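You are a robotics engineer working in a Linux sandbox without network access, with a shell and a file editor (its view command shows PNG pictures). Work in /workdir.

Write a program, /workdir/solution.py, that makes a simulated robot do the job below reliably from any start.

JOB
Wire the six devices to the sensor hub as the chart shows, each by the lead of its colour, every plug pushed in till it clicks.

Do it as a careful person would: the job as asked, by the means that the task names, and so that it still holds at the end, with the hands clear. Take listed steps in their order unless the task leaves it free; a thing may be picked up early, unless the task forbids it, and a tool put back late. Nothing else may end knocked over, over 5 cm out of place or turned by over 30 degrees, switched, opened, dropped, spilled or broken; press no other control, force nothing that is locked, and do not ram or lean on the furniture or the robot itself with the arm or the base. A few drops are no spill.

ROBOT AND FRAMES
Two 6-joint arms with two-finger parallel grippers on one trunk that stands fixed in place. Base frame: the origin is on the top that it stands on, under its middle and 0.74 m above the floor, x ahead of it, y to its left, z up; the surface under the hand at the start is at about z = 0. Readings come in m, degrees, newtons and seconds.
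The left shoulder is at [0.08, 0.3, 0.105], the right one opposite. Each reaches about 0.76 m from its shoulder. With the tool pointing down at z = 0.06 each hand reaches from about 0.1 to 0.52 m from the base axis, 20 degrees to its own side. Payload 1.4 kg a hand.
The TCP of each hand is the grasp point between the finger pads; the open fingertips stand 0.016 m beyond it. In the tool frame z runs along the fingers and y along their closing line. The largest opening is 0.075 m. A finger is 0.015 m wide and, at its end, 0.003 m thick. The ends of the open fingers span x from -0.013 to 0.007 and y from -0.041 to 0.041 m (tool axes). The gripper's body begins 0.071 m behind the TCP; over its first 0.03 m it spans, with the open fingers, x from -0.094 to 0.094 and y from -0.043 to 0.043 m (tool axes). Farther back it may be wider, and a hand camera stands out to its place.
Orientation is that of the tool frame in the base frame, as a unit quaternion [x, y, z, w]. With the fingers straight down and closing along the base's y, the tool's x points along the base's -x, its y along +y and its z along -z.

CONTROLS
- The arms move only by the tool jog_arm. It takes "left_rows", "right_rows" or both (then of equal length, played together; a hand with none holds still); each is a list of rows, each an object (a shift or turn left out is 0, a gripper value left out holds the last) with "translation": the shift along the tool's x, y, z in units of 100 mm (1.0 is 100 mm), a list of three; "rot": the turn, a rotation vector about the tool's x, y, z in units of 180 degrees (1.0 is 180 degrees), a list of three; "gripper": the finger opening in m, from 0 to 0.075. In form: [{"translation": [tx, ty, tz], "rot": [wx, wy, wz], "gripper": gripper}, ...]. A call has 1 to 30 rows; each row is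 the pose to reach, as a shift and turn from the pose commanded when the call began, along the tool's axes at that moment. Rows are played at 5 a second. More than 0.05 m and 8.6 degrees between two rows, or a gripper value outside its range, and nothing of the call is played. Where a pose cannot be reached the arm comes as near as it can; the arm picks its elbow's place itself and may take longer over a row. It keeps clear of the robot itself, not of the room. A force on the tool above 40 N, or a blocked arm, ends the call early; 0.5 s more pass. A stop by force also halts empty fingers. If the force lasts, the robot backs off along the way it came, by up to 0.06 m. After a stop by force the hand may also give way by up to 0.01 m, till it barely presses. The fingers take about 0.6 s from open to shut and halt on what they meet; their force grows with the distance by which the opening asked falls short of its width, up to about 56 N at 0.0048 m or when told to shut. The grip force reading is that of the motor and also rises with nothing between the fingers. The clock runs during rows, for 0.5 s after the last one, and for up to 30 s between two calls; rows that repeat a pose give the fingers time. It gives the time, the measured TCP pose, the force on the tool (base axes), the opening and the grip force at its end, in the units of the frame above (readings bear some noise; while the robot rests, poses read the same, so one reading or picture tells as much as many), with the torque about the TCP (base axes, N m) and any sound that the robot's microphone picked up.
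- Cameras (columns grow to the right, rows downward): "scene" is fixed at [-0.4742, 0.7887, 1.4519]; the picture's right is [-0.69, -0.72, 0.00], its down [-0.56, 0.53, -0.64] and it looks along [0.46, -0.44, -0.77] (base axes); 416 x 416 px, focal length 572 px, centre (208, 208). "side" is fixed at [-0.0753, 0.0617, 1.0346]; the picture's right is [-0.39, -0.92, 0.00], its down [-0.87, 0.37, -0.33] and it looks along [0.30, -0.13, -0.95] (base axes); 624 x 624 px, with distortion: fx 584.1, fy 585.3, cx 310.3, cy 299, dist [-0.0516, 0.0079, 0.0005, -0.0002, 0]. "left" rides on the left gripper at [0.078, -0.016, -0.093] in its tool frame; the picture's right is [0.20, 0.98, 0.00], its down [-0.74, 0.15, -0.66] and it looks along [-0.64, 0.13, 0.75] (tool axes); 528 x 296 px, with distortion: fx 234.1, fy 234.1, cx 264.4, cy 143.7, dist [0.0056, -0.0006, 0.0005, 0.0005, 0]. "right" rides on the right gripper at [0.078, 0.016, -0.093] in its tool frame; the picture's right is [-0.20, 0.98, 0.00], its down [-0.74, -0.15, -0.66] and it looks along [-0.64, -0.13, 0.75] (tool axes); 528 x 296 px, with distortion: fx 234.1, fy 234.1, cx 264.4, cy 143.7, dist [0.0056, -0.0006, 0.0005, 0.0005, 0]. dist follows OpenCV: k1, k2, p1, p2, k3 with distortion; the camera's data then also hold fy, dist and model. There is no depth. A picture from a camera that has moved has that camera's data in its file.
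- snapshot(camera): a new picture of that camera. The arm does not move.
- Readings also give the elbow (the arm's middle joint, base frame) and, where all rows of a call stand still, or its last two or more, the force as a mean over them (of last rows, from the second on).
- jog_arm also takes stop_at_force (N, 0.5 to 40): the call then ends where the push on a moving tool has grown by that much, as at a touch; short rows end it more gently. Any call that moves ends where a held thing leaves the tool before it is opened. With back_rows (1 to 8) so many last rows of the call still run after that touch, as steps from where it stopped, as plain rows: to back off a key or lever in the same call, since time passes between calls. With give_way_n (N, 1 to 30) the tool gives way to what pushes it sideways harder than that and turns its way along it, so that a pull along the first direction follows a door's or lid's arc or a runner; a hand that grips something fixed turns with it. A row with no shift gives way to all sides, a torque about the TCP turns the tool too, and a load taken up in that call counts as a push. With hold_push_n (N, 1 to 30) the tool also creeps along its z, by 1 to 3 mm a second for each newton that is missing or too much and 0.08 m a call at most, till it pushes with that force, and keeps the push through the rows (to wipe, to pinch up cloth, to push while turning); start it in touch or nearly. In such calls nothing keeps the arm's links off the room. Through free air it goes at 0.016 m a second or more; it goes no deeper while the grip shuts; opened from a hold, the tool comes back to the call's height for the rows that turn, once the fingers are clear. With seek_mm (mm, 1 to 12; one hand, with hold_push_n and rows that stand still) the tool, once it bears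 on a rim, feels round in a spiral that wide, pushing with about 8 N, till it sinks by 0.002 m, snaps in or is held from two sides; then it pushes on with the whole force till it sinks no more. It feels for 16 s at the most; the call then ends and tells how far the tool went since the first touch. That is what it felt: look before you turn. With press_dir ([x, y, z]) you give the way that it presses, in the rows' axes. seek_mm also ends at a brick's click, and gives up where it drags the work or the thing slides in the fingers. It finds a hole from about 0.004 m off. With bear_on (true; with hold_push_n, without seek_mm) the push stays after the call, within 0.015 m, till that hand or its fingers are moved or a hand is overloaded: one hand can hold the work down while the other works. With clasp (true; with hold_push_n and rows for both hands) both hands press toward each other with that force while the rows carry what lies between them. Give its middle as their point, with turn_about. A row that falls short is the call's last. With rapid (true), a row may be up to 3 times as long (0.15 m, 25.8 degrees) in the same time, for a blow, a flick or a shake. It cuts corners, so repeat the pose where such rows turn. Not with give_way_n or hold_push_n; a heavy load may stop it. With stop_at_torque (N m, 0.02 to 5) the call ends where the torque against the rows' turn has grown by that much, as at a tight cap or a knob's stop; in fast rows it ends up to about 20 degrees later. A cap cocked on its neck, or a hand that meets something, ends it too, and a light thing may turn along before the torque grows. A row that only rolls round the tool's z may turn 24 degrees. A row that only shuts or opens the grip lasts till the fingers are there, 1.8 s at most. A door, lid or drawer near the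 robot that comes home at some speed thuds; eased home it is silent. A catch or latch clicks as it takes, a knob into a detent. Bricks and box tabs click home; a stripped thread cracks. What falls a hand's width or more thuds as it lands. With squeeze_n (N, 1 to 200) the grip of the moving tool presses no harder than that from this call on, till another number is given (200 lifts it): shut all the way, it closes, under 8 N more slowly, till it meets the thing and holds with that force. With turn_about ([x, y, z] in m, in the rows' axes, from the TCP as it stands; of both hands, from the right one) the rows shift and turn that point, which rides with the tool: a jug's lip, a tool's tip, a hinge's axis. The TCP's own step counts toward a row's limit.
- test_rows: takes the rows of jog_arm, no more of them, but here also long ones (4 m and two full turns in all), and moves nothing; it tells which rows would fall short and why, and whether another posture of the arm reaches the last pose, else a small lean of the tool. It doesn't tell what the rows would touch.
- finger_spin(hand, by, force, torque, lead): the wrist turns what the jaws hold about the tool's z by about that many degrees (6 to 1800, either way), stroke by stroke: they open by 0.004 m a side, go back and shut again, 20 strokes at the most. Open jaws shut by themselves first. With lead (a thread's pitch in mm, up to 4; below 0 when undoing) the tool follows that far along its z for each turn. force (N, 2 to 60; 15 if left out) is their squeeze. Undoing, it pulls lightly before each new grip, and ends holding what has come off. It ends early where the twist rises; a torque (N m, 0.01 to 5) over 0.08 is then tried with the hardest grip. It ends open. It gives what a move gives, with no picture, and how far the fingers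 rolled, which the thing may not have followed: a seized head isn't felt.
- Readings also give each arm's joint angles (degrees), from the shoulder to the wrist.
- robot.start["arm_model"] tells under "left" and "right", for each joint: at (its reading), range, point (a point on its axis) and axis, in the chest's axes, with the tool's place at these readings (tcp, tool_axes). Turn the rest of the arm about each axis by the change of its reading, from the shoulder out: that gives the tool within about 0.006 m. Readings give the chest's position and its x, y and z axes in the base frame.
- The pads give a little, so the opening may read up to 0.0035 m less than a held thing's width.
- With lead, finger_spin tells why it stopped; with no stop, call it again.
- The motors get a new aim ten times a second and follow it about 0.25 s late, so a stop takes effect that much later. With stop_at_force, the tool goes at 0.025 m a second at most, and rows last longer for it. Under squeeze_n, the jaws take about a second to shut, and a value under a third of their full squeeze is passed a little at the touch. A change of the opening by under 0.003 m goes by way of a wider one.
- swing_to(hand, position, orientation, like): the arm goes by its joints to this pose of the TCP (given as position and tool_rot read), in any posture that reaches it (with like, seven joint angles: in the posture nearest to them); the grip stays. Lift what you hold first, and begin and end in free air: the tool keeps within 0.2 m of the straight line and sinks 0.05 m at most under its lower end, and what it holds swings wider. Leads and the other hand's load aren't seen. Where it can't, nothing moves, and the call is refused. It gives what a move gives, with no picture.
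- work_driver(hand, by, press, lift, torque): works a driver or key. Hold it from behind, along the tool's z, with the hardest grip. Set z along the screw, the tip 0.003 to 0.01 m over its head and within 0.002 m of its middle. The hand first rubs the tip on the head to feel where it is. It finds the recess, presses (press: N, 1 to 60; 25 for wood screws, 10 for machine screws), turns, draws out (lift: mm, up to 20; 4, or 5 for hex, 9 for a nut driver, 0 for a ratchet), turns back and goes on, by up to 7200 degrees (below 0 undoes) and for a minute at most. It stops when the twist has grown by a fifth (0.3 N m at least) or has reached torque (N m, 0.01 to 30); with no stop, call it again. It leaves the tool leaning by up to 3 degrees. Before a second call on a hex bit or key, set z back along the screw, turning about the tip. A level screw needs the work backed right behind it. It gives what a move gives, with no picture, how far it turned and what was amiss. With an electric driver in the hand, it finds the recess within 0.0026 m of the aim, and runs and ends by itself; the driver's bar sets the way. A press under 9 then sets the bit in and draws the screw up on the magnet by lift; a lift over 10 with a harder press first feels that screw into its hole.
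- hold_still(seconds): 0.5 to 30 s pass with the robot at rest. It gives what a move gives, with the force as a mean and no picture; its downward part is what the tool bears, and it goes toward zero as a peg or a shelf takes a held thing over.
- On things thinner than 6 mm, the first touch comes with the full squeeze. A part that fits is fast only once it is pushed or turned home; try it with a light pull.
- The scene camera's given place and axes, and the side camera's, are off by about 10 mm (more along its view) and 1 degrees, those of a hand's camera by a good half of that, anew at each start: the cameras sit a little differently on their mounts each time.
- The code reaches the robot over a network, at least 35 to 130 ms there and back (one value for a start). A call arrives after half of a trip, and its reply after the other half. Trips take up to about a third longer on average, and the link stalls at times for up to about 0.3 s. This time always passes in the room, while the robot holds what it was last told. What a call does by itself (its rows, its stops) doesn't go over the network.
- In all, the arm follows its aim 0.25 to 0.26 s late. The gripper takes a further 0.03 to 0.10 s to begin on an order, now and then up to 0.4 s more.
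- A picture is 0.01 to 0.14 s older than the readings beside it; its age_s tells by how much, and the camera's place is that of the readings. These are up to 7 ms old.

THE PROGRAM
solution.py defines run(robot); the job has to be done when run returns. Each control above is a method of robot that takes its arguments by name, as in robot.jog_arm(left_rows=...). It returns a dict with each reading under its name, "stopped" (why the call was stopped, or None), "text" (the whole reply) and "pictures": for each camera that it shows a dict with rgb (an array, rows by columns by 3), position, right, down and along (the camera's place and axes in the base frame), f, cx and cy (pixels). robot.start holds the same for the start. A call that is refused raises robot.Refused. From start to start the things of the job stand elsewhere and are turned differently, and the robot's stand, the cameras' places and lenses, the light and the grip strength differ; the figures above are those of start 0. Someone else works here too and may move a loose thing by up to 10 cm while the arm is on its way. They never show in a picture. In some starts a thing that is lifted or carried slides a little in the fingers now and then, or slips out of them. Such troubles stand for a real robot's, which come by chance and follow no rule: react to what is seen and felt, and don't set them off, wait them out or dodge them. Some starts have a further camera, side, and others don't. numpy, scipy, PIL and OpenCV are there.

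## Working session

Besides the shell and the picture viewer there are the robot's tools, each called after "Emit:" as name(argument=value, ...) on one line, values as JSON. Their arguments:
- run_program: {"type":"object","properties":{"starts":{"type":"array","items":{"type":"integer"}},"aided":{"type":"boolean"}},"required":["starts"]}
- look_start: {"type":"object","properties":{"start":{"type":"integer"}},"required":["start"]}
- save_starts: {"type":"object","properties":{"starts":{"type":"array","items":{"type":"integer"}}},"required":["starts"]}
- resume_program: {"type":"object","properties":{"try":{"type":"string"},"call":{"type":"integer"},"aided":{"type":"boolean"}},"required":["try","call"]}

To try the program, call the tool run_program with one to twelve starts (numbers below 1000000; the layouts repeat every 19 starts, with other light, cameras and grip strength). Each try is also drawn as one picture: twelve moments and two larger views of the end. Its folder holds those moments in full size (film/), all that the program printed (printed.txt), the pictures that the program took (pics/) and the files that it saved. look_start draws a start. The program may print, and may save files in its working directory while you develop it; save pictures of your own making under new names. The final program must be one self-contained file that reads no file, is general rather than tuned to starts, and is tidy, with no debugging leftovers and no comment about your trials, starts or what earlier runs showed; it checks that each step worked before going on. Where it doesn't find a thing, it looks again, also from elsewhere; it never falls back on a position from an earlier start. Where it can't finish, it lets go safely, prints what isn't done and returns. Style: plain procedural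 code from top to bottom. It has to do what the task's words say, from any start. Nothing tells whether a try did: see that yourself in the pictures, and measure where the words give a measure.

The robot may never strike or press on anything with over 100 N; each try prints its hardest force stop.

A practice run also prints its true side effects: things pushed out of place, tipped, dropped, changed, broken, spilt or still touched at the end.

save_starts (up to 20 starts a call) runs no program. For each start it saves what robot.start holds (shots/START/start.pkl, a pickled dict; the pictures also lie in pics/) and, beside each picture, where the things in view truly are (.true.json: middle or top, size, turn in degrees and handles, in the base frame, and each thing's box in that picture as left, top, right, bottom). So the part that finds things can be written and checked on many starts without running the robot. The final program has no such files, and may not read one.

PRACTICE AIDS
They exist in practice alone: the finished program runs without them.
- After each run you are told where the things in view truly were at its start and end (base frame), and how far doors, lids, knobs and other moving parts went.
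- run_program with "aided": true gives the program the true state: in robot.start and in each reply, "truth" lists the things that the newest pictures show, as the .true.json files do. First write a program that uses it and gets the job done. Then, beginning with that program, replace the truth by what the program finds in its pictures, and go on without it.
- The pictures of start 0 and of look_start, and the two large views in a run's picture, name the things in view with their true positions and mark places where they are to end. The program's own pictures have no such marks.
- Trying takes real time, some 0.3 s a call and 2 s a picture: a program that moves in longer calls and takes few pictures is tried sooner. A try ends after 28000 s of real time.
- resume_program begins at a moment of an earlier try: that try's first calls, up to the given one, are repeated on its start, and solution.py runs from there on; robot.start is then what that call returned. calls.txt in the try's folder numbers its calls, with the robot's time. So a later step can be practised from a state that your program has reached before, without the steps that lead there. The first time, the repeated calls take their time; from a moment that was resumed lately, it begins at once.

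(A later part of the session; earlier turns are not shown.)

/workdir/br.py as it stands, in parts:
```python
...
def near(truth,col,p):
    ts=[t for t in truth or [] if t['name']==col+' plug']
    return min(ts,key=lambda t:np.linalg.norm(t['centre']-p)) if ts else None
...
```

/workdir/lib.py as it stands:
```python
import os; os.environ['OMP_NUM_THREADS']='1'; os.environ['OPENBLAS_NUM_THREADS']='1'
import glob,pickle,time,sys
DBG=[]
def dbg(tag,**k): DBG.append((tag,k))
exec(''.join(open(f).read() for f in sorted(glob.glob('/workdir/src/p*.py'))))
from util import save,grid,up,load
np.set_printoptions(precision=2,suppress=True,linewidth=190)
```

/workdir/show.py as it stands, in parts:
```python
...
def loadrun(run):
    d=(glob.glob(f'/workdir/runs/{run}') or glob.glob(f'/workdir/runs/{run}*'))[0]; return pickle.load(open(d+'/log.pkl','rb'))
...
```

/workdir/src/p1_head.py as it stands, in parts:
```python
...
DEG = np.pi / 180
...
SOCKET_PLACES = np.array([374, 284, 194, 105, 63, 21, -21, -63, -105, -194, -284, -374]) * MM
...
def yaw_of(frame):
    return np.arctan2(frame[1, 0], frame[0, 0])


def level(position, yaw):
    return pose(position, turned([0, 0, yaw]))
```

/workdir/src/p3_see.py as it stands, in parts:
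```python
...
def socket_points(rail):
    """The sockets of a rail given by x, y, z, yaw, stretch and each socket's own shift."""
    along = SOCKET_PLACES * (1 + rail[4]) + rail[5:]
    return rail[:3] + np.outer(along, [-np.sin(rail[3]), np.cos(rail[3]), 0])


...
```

View /workdir/v/t.png

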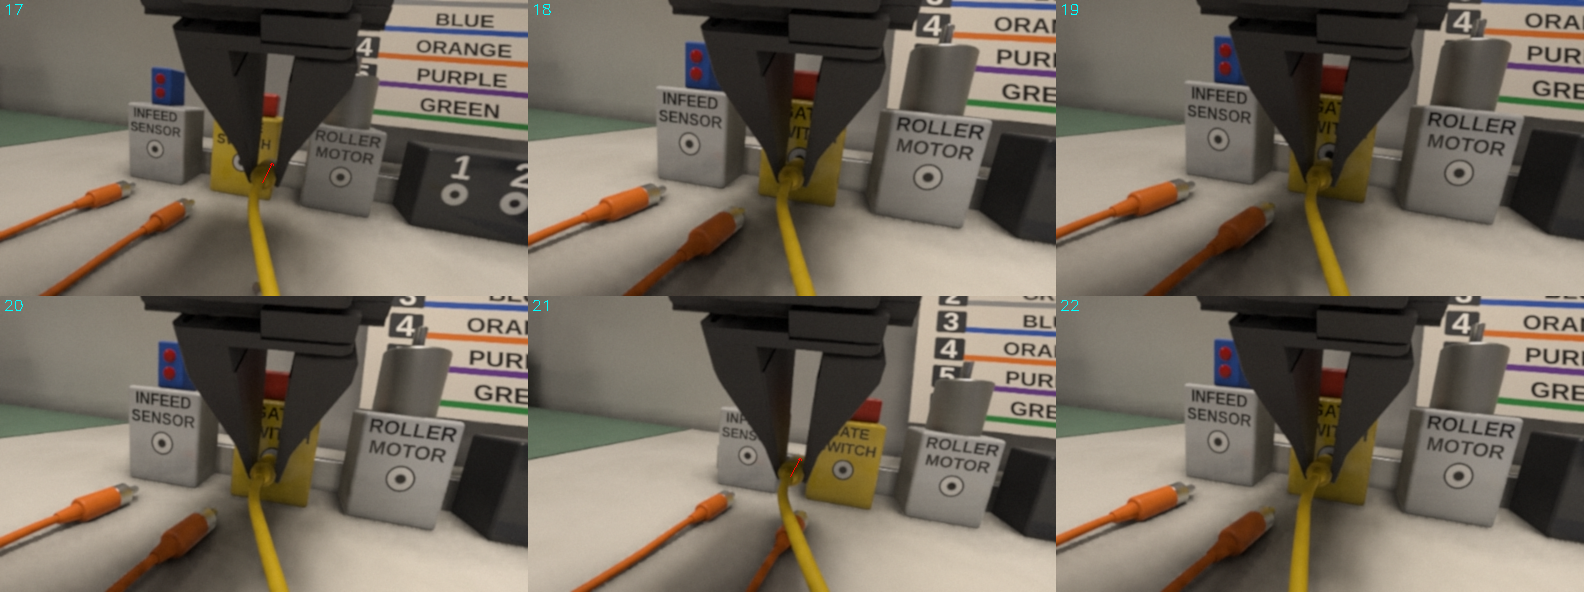

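```bash
cd /workdir && cat > al.py <<'E'
"""al.py RUNS: true alignment at each lined pose"""
from br import *
def true_sockets(L,job):
    ys=[];xs=[]
    P_=socket_points(job['rail'])
    for tag,t,c,d,truth in L:
        if tag=='filled':
            q=near(truth,d['colour'],P_[d['socket']]-[0.016,0,0])
            if q and np.linalg.norm(q['centre']-P_[d['socket']]+[0.016,0,0])<0.012:
                ys.append(q['centre'][1]+0.02*np.sin(((q['yaw']%180)-90)*DEG)-SOCKET_PLACES[d['socket']]); xs.append(q['centre'][0]+0.0155)
    return np.array([[np.median(xs),np.median(ys)+p,0.0345] for p in SOCKET_PLACES]),np.array(ys)-np.median(ys)
def align(run):
    L,st,job=loadrun(run); S,res=true_sockets(L,job); n=-1; col=''
    print('==',run,'gauge',((socket_points(job['rail'])-S).mean(0)*1e3).round(1),'yaw',round(job['rail'][3]/DEG,2),'res',(res*1e3).round(1))
    rows=[]
    for tag,t,c,d,truth in L:
        if tag=='look': n+=1
        col=d.get('colour',col)
        if tag=='lined':
            q=near(truth,col,d['plug'][:3,3])
            if not q: rows.append(None); continue
            yaw=(q['yaw']%180)-90; h=(q['foot_top_z'][1]-q['foot_top_z'][0]); p=q['tilt']-90
            if q['yaw']>0: p=-p
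            tip=q['centre']+0.025*np.array([np.cos(p*DEG),np.sin(yaw*DEG),np.sin(p*DEG)])
            rows.append(['v%d %s s%d r%d true %s y%d p%d | aimed %s estp %.0f |'%(n,col[:4],d['socket'],d['roll'],((tip-S[d['socket']])*1e3).round(1),yaw,p,((d['tip']-d['target'])*1e3).round(1),np.arcsin(d['plug'][2,0])/DEG)])
        if tag=='push' and rows and rows[-1]: rows[-1].append('%.0f'%(d['tip'][0]*1e3)+(' SNAP' if 'snap' in d['heard'] else ''))
    for r in rows:
        if r: print(*r)
if __name__=='__main__':
    for r in sys.argv[1:]: align(r)
E
python3 al.py 013_start1 013_start2 013_start6 013_start13
```

```text
== 013_start1 gauge [-3.6  3.7  0.6] yaw -0.54 res [ 1.3 -0.4  1.3 -0.  -0.   0.3  0. ]
v18 yell s1 r0 true [-9.6 -1.   2.2] y0 p4 | aimed [-8.2 -0.8  0.3] estp -0 | 4 6 7 3
v19 yell s1 r0 true [-9.6  1.  -1.8] y0 p4 | aimed [-7.7  0.6 -3.5] estp -0 | 4 6 7 2
v20 yell s1 r0 true [-9.6 -0.   5.2] y0 p4 | aimed [-7.6  0.2  3.6] estp 0 | 6 10 11 9
v22 yell s1 r0 true [-8.6  1.   3.2] y0 p4 | aimed [-7.5  0.5  1.8] estp 0 | 5 10 14 SNAP
v27 yell s3 r0 true [-6.6 -1.5  2.2] y-1 p4 | aimed [-7.9 -0.7  0.8] estp 0 | 6 12 SNAP
v32 grey s0 r0 true [-8.5  2.4 -1.1] y1 p1 | aimed [-8.   0.7 -1. ] estp 0 | 6 9 11 10 SNAP
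v37 grey s4 r0 true [-8.5  0.5 -0.5] y-1 p0 | aimed [-8.4  0.6 -0.8] estp -0 | 8 9 14 SNAP
v44 oran s6 r-10 true [-2.5 -0.   1.5] y0 p0 | aimed [-6.7  0.7  0.3] estp 0 | 4 10 SNAP
v49 oran s2 r0 true [-15.5  13.8  -4.4] y2 p-2 | aimed [-18.    9.4  -2.8] estp -2 | -0 1 3 -2
v51 oran s2 r0 true [-9.5 10.8 -2.9] y2 p-1 | aimed [-11.5   6.1  -2.1] estp -1 | 0 2 -2
v56 oran s2 r0 true [-12.8   0.4  -7.4] y1 p-9 | aimed [-12.5  -2.8  -5.2] estp -1 | 3 5 6 2
v57 oran s2 r0 true [-6.7  4.8 -5. ] y2 p-8 | aimed [-6.8  1.8 -2.7] estp 1 | 4 5 6 2
v58 oran s2 r0 true [-9.8  4.8  0.6] y2 p-9 | aimed [-9.1  1.9  3.1] estp -0 | 4 5 6 2
v60 oran s2 r0 true [-9.8  0.4 -2.4] y1 p-9 | aimed [-8.2 -0.4  0. ] estp -0 | 7 9 11 13
v65 purp s11 r0 true [-53.5 326.2 -27.5] y63 p0 | aimed [-7.1  0.1  1.1] estp -0 | 4 SNAP
v70 purp s7 r0 true [-11.5  -1.6  -2.4] y1 p-2 | aimed [-7.6 -2.2 -1.4] estp -0 | 10 13 16 20 SNAP
v77 blue s5 r0 true [-0.5  0.8  1.8] y2 p3 | aimed [-8.3  1.5 -0.4] estp -0 | 2 7 SNAP
v82 blue s9 r0 true [-6.5 -0.2 -0.5] y2 p0 | aimed [-6.6  0.4  0.8] estp 0 | 2 4 5 1
v83 blue s9 r0 true [-7.5 -0.2 -5.5] y2 p0 | aimed [-7.9  1.  -4.3] estp -0 | 2 4 5 1
v84 blue s9 r0 true [-7.5  0.4  2.5] y1 p0 | aimed [-7.3 -0.2  3.6] estp 0 | 4 7 4
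v86 blue s9 r0 true [-6.5  0.8 -0.9] y2 p-1 | aimed [-6.8 -0.1  1. ] estp 0 | 2 4 5 1
== 013_start2 gauge [-1.9 -0.8  0.4] yaw -0.01 res [ 1.3  0.   0.3  0.   1.3 -0.  -1.3  0.3 -0.7]
v18 yell s1 r0 true [-11.5   1.4   1.6] y1 p-2 | aimed [-8.4 -0.1  1.1] estp 0 | 8 12 13 14 SNAP
v23 yell s3 r0 true [-1.5 -1.   0.8] y0 p3 | aimed [-7.6  0.1 -0.2] estp -0 | 2 7 SNAP
v28 grey s4 r0 true [-9.5 -0.6 -2.5] y1 p0 | aimed [-8.1 -0.9 -1. ] estp -0 | 5 7 8 8
v29 grey s4 r0 true [-10.5  -3.   -3.5] y0 p0 | aimed [-8.1 -2.  -3. ] estp 0 | 5 7 7 9
v30 grey s4 r0 true [-10.5  -3.    1.5] y0 p0 | aimed [-7.8 -2.   1.8] estp -0 | 5 8 14 SNAP
v44 oran s6 r0 true [-6.5 -1.4  0.9] y-1 p1 | aimed [-7.6 -0.6  0.9] estp 0 | 6 12 SNAP
v49 oran s2 r0 true [-11.5   1.4  -0.1] y1 p1 | aimed [-8.4 -0.2 -0.8] estp -0 | 7 10 13 17
v50 oran s2 r0 true [-11.5   0.4  -2.9] y1 p-1 | aimed [-7.9 -0.6 -3.7] estp 0 | 6 8 9 5
v51 oran s2 r0 true [-11.5  -1.6   4.1] y1 p-1 | aimed [-7.3 -1.3  4.2] estp 1 | 6 8 9 5
v53 oran s2 r0 true [-11.5   2.4   1.1] y1 p-1 | aimed [-8.6  0.8 -0.1] estp 0 | 7 11 14 17 SNAP
v62 blue s5 r0 true [-4.5 -3.  -2.6] y0 p2 | aimed [-8.  -2.9 -2.7] estp -0 | 5 10 SNAP
v69 blue s9 r0 true [-7.5 -1.4  0.1] y-1 p-1 | aimed [-6.3  0.3  2.4] estp 0 | 4 6 6 2
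v70 blue s9 r0 true [-7.5 -1.4 -4.9] y-1 p-1 | aimed [-7.1 -0.5 -3.5] estp 0 | 4 5 6 2
v71 blue s9 r0 true [-9.5 -2.4  1.6] y-1 p-2 | aimed [-7.8 -1.   4. ] estp 0 | 4 6 7 3
v73 blue s9 r0 true [-8.5 -3.4 -1.8] y-1 p-3 | aimed [-7.7 -0.7  0.5] estp -0 | 5 10 15 SNAP
v78 gree s8 r0 true [-5.5  0.   0.4] y0 p2 | aimed [-6.8 -0.2  0.8] estp 0 | 5 7 12 SNAP
v83 gree s10 r0 true [-6.5 -1.  -0.6] y0 p2 | aimed [-8.5 -0.1 -0.2] estp 0 | 5 9 12 SNAP
== 013_start6 gauge [-4.7  1.4  0.5] yaw -0.22 res [ 1.   0.  -0.   0.   1.   0.  -1.3 -0. ]
v18 yell s1 r0 true [-1.5 -0.   0.8] y0 p3 | aimed [-7.3  0.2  0.6] estp 0 | -2 -1 -1
v19 yell s1 r0 true [-0.6 -2.4 -0.9] y-1 p6 | aimed [-6.7 -0.3 -3. ] estp 0 | -3 -2 -5
v20 yell s1 r0 true [-0.6 -1.4  7.1] y-1 p6 | aimed [-6.5  0.5  5.3] estp 0 | 1 3 7 SNAP
v25 yell s3 r0 true [-9.5 -2.   0.5] y0 p0 | aimed [-7.3 -1.7  1. ] estp 0 | 9 11 16 SNAP
v30 grey s4 r0 true [-5.5 -1.   0.6] y0 p-2 | aimed [-7.4 -0.6  2. ] estp 0 | 5 8 12 SNAP
v41 oran s6 r0 true [-3.5 -1.   0.4] y0 p2 | aimed [-8.4 -1.8  0.9] estp 0 | 4 9 SNAP
v46 oran s2 r0 true [-11.5  15.3  -3.5] y3 p0 | aimed [-12.   10.1  -2.7] estp -1 | 1 3 -2
v47 oran s2 r0 true [-6.5  8.9 -3.1] y2 p1 | aimed [-7.8  5.1 -2.5] estp 0 | 1 3 -1
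v48 oran s2 r0 true [-8.5  8.9  1.9] y2 p1 | aimed [-9.5  5.   2.5] estp -0 | 2 3 -1
v49 oran s2 r0 true [-9.5  8.9 -3.5] y2 p0 | aimed [-10.7   4.1  -2.1] estp -0 | 1 3 -1
v54 oran s2 r0 true [-8.5 -0.   0.5] y0 p0 | aimed [-8.1  0.9  0.7] estp -0 | 3 4 5 1
v55 oran s2 r0 true [-7.5  3.  -4.5] y0 p0 | aimed [-7.8  1.5 -2.8] estp 0 | 3 5 6 1
v56 oran s2 r0 true [-8.5  1.   3.5] y0 p0 | aimed [-8.   2.2  4.2] estp 0 | 4 8 12 11 SNAP
v77 blue s5 r0 true [-9.5 -4.8 -1.4] y-11 p-2 | aimed [-8.2 -0.1  1.1] estp -0 | 8 11 16 SNAP
v82 blue s9 r0 true [-10.5  -1.4  -1.4] y-1 p-2 | aimed [-8.8  0.1 -0.3] estp -0 | 8 11 16 SNAP
v89 gree s8 r0 true [-0.5  1.4  2.4] y1 p2 | aimed [-6.1  1.2  2.9] estp 0 | 2 7 SNAP
v94 gree s10 r0 true [-6.5 -2.  -0.1] y0 p1 | aimed [-6.9 -0.3  0.9] estp 0 | 3 9
== 013_start13 gauge [2.8 3.3 0.3] yaw -0.23 res [ 0.5 -0.5]
v17 yell s1 r0 true [-5.  -2.5 -3.4] y0 p-2 | aimed [-8.5 -0.3 -0.7] estp -0 | -0 2 -2
v18 yell s1 r0 true [-7.  -0.5 -8.4] y0 p-2 | aimed [-9.9  2.  -5.4] estp -0 | 0 2 -2
v19 yell s1 r0 true [-5.  -2.1  1.6] y1 p-2 | aimed [-8.4 -0.2  3.7] estp -0 | 0 2 -2
v21 yell s1 r0 true [-5.  -1.1 -3.4] y1 p-2 | aimed [-8.6  0.6 -1.2] estp -0 | -0 2 -2
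v26 yell s1 r0 true [-12.   -0.1  -0.8] y1 p-3 | aimed [-6.7  0.9  1.3] estp 0 | 10 13 15 14
v27 yell s1 r0 true [-14.    0.9  -5.8] y1 p-3 | aimed [-8.3  1.3 -3.7] estp -0 | 8 9 11 7
v28 yell s1 r0 true [-14.   -0.1   1.2] y1 p-3 | aimed [-8.6  0.4  3.1] estp -0 | 9 10 11 7
v30 yell s1 r0 true [-14.1  -0.1  -3.2] y1 p-4 | aimed [-8.6 -0.2 -0.4] estp -0 | 10 13 15 13
v35 yell s1 r0 true [-11.   -1.5  -2.5] y0 p0 | aimed [-8.  -0.8 -0.5] estp -0 | 6 8 9 5
v36 yell s1 r0 true [-11.   -0.5  -6.5] y0 p0 | aimed [-8.1  0.3 -3.3] estp -0 | 6 8 9 5
v37 yell s1 r0 true [-11.   -0.5   1.9] y0 p1 | aimed [-8.3 -0.3  3.6] estp -0 | 7 9 12 9
v39 yell s1 r0 true [-12.   -0.5  -3.5] y0 p0 | aimed [-9.6 -1.3 -1.8] estp -0 | 8 10 13 12
v44 yell s1 r0 true [-11.1  -1.9  -3.1] y-1 p-6 | aimed [-8.9 -0.6  0.2] estp 0 | 5 7 8 3
v45 yell s1 r0 true [-10.1  -0.5  -7.1] y0 p-6 | aimed [-8.7 -0.7 -4.2] estp -0 | 5 7 3
v46 yell s1 r0 true [-11.1  -0.5   0.9] y0 p-6 | aimed [-9.5  0.6  3.7] estp 0 | 7 11 12 9
v48 yell s1 r0 true [-10.1   0.5  -3.1] y0 p-6 | aimed [-8.6 -0.3 -0.6] estp -0 | 6 11 13 12 SNAP
v55 grey s4 r-10 true [-8.  -1.5 -2.8] y0 p-3 | aimed [-6.9  0.6  0.2] estp -0 | 5 6 8 8
v56 grey s4 r-10 true [-8.  -2.9 -5.8] y-1 p-3 | aimed [-7.3  0.1 -3.3] estp 0 | 4 6 7 8
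v57 grey s4 r-10 true [-10.   -1.9  -0.8] y-1 p-3 | aimed [-8.5  0.6  2.1] estp -0 | 6 10 15 SNAP
v62 grey s0 r0 true [-8.   1.4 -7.8] y2 p-3 | aimed [-9.9  0.5 -2. ] estp -1 | 1 3 -1
v63 grey s0 r0 true [-5.   0.2 -9.4] y4 p-2 | aimed [-7.2 -0.3 -3.7] estp -0 | 1 3 -1
v64 grey s0 r0 true [-6.   2.7 -2.8] y5 p-3 | aimed [-8.2 -0.6  3.5] estp -0 | 1 3 -1
v66 grey s0 r0 true [-7.   1.7 -6.8] y5 p-3 | aimed [-8.7  0.2 -0.6] estp -0 | 1 3 -1
v73 oran s6 r-20 true [-7.  -2.9 -3.4] y-1 p-2 | aimed [-8.6  0.1 -1. ] estp -0 | 3 5 6 7
v74 oran s6 r-20 true [-5.  -2.9 -5.4] y-1 p-2 | aimed [-7.8 -0.  -2.8] estp -0 | 2 4 6 8
v75 oran s6 r-20 true [-5.  -2.9  1.6] y-1 p-2 | aimed [-7.3  0.8  4. ] estp -0 | 2 5 6 7
v77 oran s6 r-20 true [-6.  -1.9 -4.4] y-1 p-2 | aimed [-9.4 -0.  -1.7] estp -0 | 2 5 6 7
v83 oran s6 r-20 true [-8.1 -1.5 -5.1] y0 p-6 | aimed [-6.8  1.3 -0.5] estp 0 | 4 7 7 9
v84 oran s6 r-20 true [-8.1 -2.5 -7.1] y0 p-6 | aimed [-7.3  0.7 -2.4] estp 0 | 4 6
```

```bash
cd /workdir && cat > al2.py <<'E'
from al import *
def tipof(q):
    yaw=(q['yaw']%180)-90; p=q['tilt']-90
    if q['yaw']>0: p=-p
    return q['centre']+0.025*np.array([np.cos(p*DEG),np.sin(yaw*DEG),np.sin(p*DEG)]),p
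def path(run,views):
    L,st,job=loadrun(run); S,res=true_sockets(L,job); n=-1; col=''; on=False
    for tag,t,c,d,truth in L:
        if tag=='look': n+=1; on=False
        col=d.get('colour',col)
        if tag=='lined' and n in views: on=True; s=d['socket']; print(); print('v%d s%d'%(n,s),end=' ')
        if on and tag in('lined','move','push'):
            tip,p=tipof(near(truth,col,S[s]-[0.03,0,0]))
            print(tag[0]+str(d.get('force','')),'%.0f,%.0f,%.0f p%d'%(*(tip-S[s])*1e3,p),'(%.0f,%.0f,%.0f)'%tuple(d['tip']*1e3) if tag=='push' else '(off %.0f,%.0f,%.0f)'%tuple(d['off'][:3]*1e3) if tag=='move' else '',d.get('heard','').strip(),end=' | ')
            if d.get('force')==23 or 'snap' in d.get('heard',''): on=False
if __name__=='__main__':
    path(sys.argv[1],[int(a) for a in sys.argv[2:]]); print()
E
python3 al2.py 013_start1 18 19 20 22 82 84 86; python3 al2.py 013_start6 18 54 56 82;  python3 al2.py 013_start2 28 49 69 73
```

```text
v18 s1 l -10,-1,2 p4   | m 0,2,0 p4 (off -2,1,-1)  | p9 0,1,0 p4 (4,1,0)  | p15 0,1,0 p4 (6,1,2)  | p19 0,1,1 p4 (7,1,3)  | p23 0,1,1 p4 (3,1,-0)  | 
v19 s1 l -10,1,-2 p4   | m -1,-0,-3 p4 (off -2,-0,-1)  | p9 0,-0,-3 p4 (4,-0,-3)  | p15 0,-0,-3 p4 (6,-0,-2)  | p19 0,-0,-3 p4 (7,-1,-1)  | p23 -1,-0,-2 p5 (2,0,-4)  | 
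v20 s1 l -10,-0,5 p4   | m 0,1,4 p4 (off -2,1,-1)  | p9 2,1,4 p4 (6,-0,4)  | p15 4,1,4 p4 (10,0,6)  | p19 4,1,4 p4 (11,0,7)  | p23 6,1,3 p4 (9,1,3)  | 
v22 s1 l -9,1,3 p4   | m 0,1,3 p5 (off -2,0,0)  | p9 1,1,3 p5 (5,0,2)  | p15 5,1,3 p3 (10,0,5)  | p19 9,1,2 p2 (14,0,6) snap | 
v82 s9 l -7,-0,-1 p0   | m -1,1,-4 p-1 (off -4,-0,-3)  | p9 -1,1,-4 p-1 (2,-1,-1)  | p15 0,1,-4 p-1 (4,-1,0)  | p19 0,1,-4 p-1 (5,-2,1)  | p23 -1,1,-4 p-1 (1,-1,-2)  | 
v84 s9 l -8,0,2 p0   | m 0,-2,0 p-1 (off -3,-1,-1)  | p9 2,-2,1 p-1 (4,-2,4)  | p15 3,-2,0 p-1 (7,-1,6)  | p19 3,-2,1 p-1 (4,-1,3)  | m -20,-2,2 p-1 (off 0,0,1)  | m -45,-35,17 p-1 (off -0,1,1)  | 
v86 s9 l -7,1,-1 p-1   | m -1,1,-3 p-2 (off -4,0,-1)  | p9 0,1,-3 p-2 (2,-0,-0)  | p15 0,1,-3 p-2 (4,-1,1)  | p19 0,1,-3 p-2 (5,-2,2)  | p23 -1,1,-4 p-2 (1,-1,-1)  | 

v18 s1 l -2,-0,1 p3   | m 1,-0,-1 p2 (off -8,0,-1)  | p9 1,-0,-2 p2 (-2,1,-1)  | p15 1,-0,-1 p3 (-1,0,-0)  | p19 4,1,1 p5 (-1,0,-1)  | m -14,-1,0 p6 (off 1,-0,-1)  | m -14,-1,-2 p6 (off 0,-1,-0)  | m -4,-1,-3 p6 (off -1,-0,-2)  | m -1,-2,-1 p6 (off 1,-0,0)  | 
v54 s2 l -9,-0,1 p0   | m -1,2,-4 p-1 (off -3,1,-2)  | p9 0,2,-4 p-1 (3,3,-1)  | p15 0,2,-4 p-1 (4,3,0)  | p19 0,2,-4 p-1 (5,3,1)  | p23 -1,2,-4 p-1 (1,4,-2)  | 
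v56 s2 l -9,1,3 p0   | m 0,1,0 p-1 (off -3,0,-2)  | p9 1,1,1 p-1 (4,2,4)  | p15 3,1,1 p-1 (8,2,5)  | p19 7,1,1 p0 (12,2,7)  | p23 9,1,1 p-1 (11,2,4) snap | 
v82 s9 l -11,-1,-1 p-2   | m 1,-1,1 p-2 (off -1,-0,1)  | p9 3,-1,1 p-2 (8,-1,3)  | p15 5,-1,1 p-2 (11,-2,4)  | p19 9,-1,0 p-1 (16,-1,6) snap | 

v28 s4 l -10,-1,-3 p0   | m -1,-2,-3 p0 (off -2,1,-1)  | p9 1,-2,-3 p0 (5,-1,-0)  | p15 1,-2,-3 p0 (7,0,1)  | p19 1,-2,-3 p0 (8,1,1)  | p23 1,-3,-3 p0 (8,1,2)  | 
v49 s2 l -12,1,-0 p1   | m -1,-1,2 p1 (off -0,-0,1)  | p9 0,-1,2 p1 (7,-0,3)  | p15 2,0,1 p1 (10,1,3)  | p19 4,0,1 p1 (13,2,4)  | p23 7,1,1 p1 (17,1,6)  | 
v69 s9 l -8,-1,0 p-1   | m -1,-1,-4 p-2 (off -3,-0,-2)  | p9 0,-1,-3 p-2 (4,-2,-1)  | p15 0,-1,-3 p-2 (6,-2,1)  | p19 0,-1,-3 p-2 (6,-2,2)  | p23 -1,-1,-3 p-2 (2,-2,-1)  | 
v73 s9 l -9,-3,-2 p-3   | m 0,-1,-2 p-3 (off -2,0,-0)  | p9 1,-1,-1 p-3 (5,-1,2)  | p15 5,-1,1 p-1 (10,-0,5)  | p19 9,-1,0 p-1 (15,-1,6) snap | 
```

```bash
cd /workdir && cat > al3.py <<'E'
from al import *
def chainerr(run):
    L,st,job=loadrun(run); S,res=true_sockets(L,job); g=(socket_points(job['rail'])-S).mean(0); n=-1; col=''; out=''; first=True
    def e(T,truth):
        q=near(truth,col,T[:3,3])
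        if not q or np.linalg.norm(q['centre']-T[:3,3])>0.02: return None
        return ((T[:3,3]-g-q['centre'])@level([0,0,0],yaw_of(T))[:3,:3])*1e3
    def f(v): return '-' if v is None else '%.0f,%.0f,%.0f'%tuple(v)
    for tag,t,c,d,truth in L:
        if tag=='look': n+=1
        col=d.get('colour',col)
        if tag=='choice': out+='\nv%d %s s%d y%.0f S %s'%(n,col[:4],d['socket'],yaw_of(d['plug'])/DEG,f(e(d['plug'],truth))); first=True
        if tag=='hover': out+=' H '+f(e(d['plug'],truth)); hv=d['plug']
        if tag=='move' and d['touching'] and d['rest']==1 and first: out+=' T '+f(e(hv,truth))+' off %.0f,%.0f,%.0f'%tuple(d['off'][:3]*1e3@hv[:3,:3])
        if tag=='held' and first: out+=(' G ' if d['plug'][2,3]<0.03 else ' A ')+f(e(d['plug']@np.linalg.inv(d['held'])@d['guess'],truth))
        if tag=='lined' and first: out+=' L '+f(e(d['plug'],truth)); first=False
    print('==',run,*[l for l in out.split('\n') if ' L ' in l and ' L - ' not in l+' '],sep='\n')
for r in sys.argv[1:]: chainerr(r)
E
python3 al3.py 013_start1 013_start2 013_start6
```

```text
==
013_start1
v14 yell s1 y15 S 2,2,-1 H 2,2,-0 T 2,2,-0 off 0,3,4 G 2,2,2 A 4,2,1 L 5,2,-0
v23 yell s3 y-75 S -3,2,-0 H -3,5,0 T -3,5,0 off -2,-2,3 G -5,4,3 A -1,1,1 L -1,1,0
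v28 grey s0 y28 S 4,1,-1 H 4,2,-1 T 4,2,-1 off -0,4,4 G 4,2,2 A 5,2,2 L 5,1,0
v33 grey s4 y-40 S 2,1,-1 H 2,4,-1 T 2,4,-1 off -3,1,2 G -1,4,1 A 1,2,2 L -0,-0,-0
v40 oran s6 y-13 S 3,2,-1 H 3,3,0 T 3,3,0 off -5,-0,1 G -3,2,2 A -7,2,2 L -6,1,-1
v45 oran s2 y46 S 3,-3,-1 H 4,-2,-1 T 4,-4,-1 off -0,3,3 G 2,-1,1 A 1,1,2 L -0,-2,2
v52 oran s2 y44 S 4,-1,-3 H 4,1,-2 T 4,1,-2 off -4,-3,3 G 3,0,-1 A 4,2,-0 L 2,-1,-1
v66 purp s7 y63 S - H -1,1,-4 T -1,1,-4 off -2,2,2 G -0,3,-1 A 2,3,-0 L 2,1,0
v73 blue s5 y-4 S -4,-1,-1 H -4,-0,-0 T -4,-0,-0 off -8,-3,0 G -13,-1,0 A -8,2,-1 L -8,3,-1
v78 blue s9 y10 S -4,1,-1 H -3,1,-0 T -3,1,-0 off -5,5,2 G -4,3,2 A -3,1,2 L -3,1,1
==
013_start2
v14 yell s1 y23 S -0,1,-0 H -1,-0,-0 T -1,-0,-0 off 0,2,4 G 1,1,0 A 2,1,-0 L 1,0,-1
v19 yell s3 y-45 S -0,-0,-0 H 0,-0,0 T -1,-1,0 off -1,-0,2 G -6,1,0 A -7,1,2 L -7,2,0
v24 grey s4 y24 S -0,0,-1 H -0,-0,-1 T -0,-0,-1 off 0,2,3 G 1,1,1 A 1,-0,2 L 1,1,2
v40 oran s6 y1 S 0,-0,-0 H 0,-1,0 T 0,-1,0 off -3,-0,2 G -4,1,0 A -3,1,1 L -2,1,0
v45 oran s2 y69 S -1,-0,-0 H -2,1,-2 T -2,1,-2 off 1,1,2 G 1,1,-0 A 4,0,2 L 2,0,-0
v58 blue s5 y-27 S -1,1,-1 H -1,1,-0 T -1,1,-0 off -0,-5,4 G -5,0,1 A -4,0,2 L -4,1,1
v65 blue s9 y-59 S -1,-1,-0 H -1,-0,-0 T -1,-0,-0 off 0,-2,5 G -1,-1,2 A 2,-1,2 L 0,0,2
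v74 gree s8 y13 S -1,-0,-1 H -0,1,-0 T -0,1,-0 off -2,1,3 G -4,0,0 A -2,-0,1 L -1,-0,1
v79 gree s10 y-41 S -0,1,-1 H 0,0,-1 T 0,0,-1 off -1,-1,3 G -3,-1,0 A -1,-1,2 L -2,-1,1
==
013_start6
v14 yell s1 y-1 S -1,-1,-1 H -1,-0,-1 T -1,-0,-1 off 0,1,3 G -5,1,-2 A -3,0,2 L -4,1,1
v21 yell s3 y-55 S -0,0,-1 H -1,5,-2 T -1,5,-2 off -0,-1,3 G -1,3,-0 A 3,-0,1 L 2,-0,0
v26 grey s4 y-0 S 0,1,-1 H 1,2,1 T 1,2,1 off 0,3,3 G -2,2,-1 A -1,1,0 L -2,0,0
v37 oran s6 y-4 S 2,1,-1 H 2,1,1 T 2,1,1 off -4,-1,1 G -4,2,1 A -3,0,1 L -6,-1,1
v42 oran s2 y51 S 1,-2,-1 H 1,-3,-0 T 1,-3,-0 off 1,2,3 G -1,-2,-0 A 1,1,1 L 0,-4,1
v50 oran s2 y26 S 0,0,-1 H 0,-1,-1 T 1,-1,-1 off 0,2,3 G 1,-0,-0 A 2,2,1 L 1,2,0
v73 blue s5 y17 S 2,3,-2 H 2,-1,-2 T 1,-1,-1 off 2,-1,4 G 1,-0,1 A 2,1,1 L 1,0,2
v78 blue s9 y-56 S -1,-0,-1 H -2,0,-1 T -2,0,-1 off 2,-1,4 G -0,-0,1 A 0,0,1 L 0,0,0
v85 gree s8 y-0 S -1,-0,-1 H -1,1,-0 T -1,1,-0 off -4,-0,2 G -7,0,0 A -5,1,1 L -6,0,1
v90 gree s10 y-44 S -1,-0,-1 H -1,-1,-0 T -1,-1,-0 off -0,-1,2 G -1,-1,-1 A -1,-0,1 L -2,1,1
```

```bash
cd /workdir
python3 show.py 013_start6 v 42 43 44 45 46 50 69 70 72
```

```text
(no output)
```

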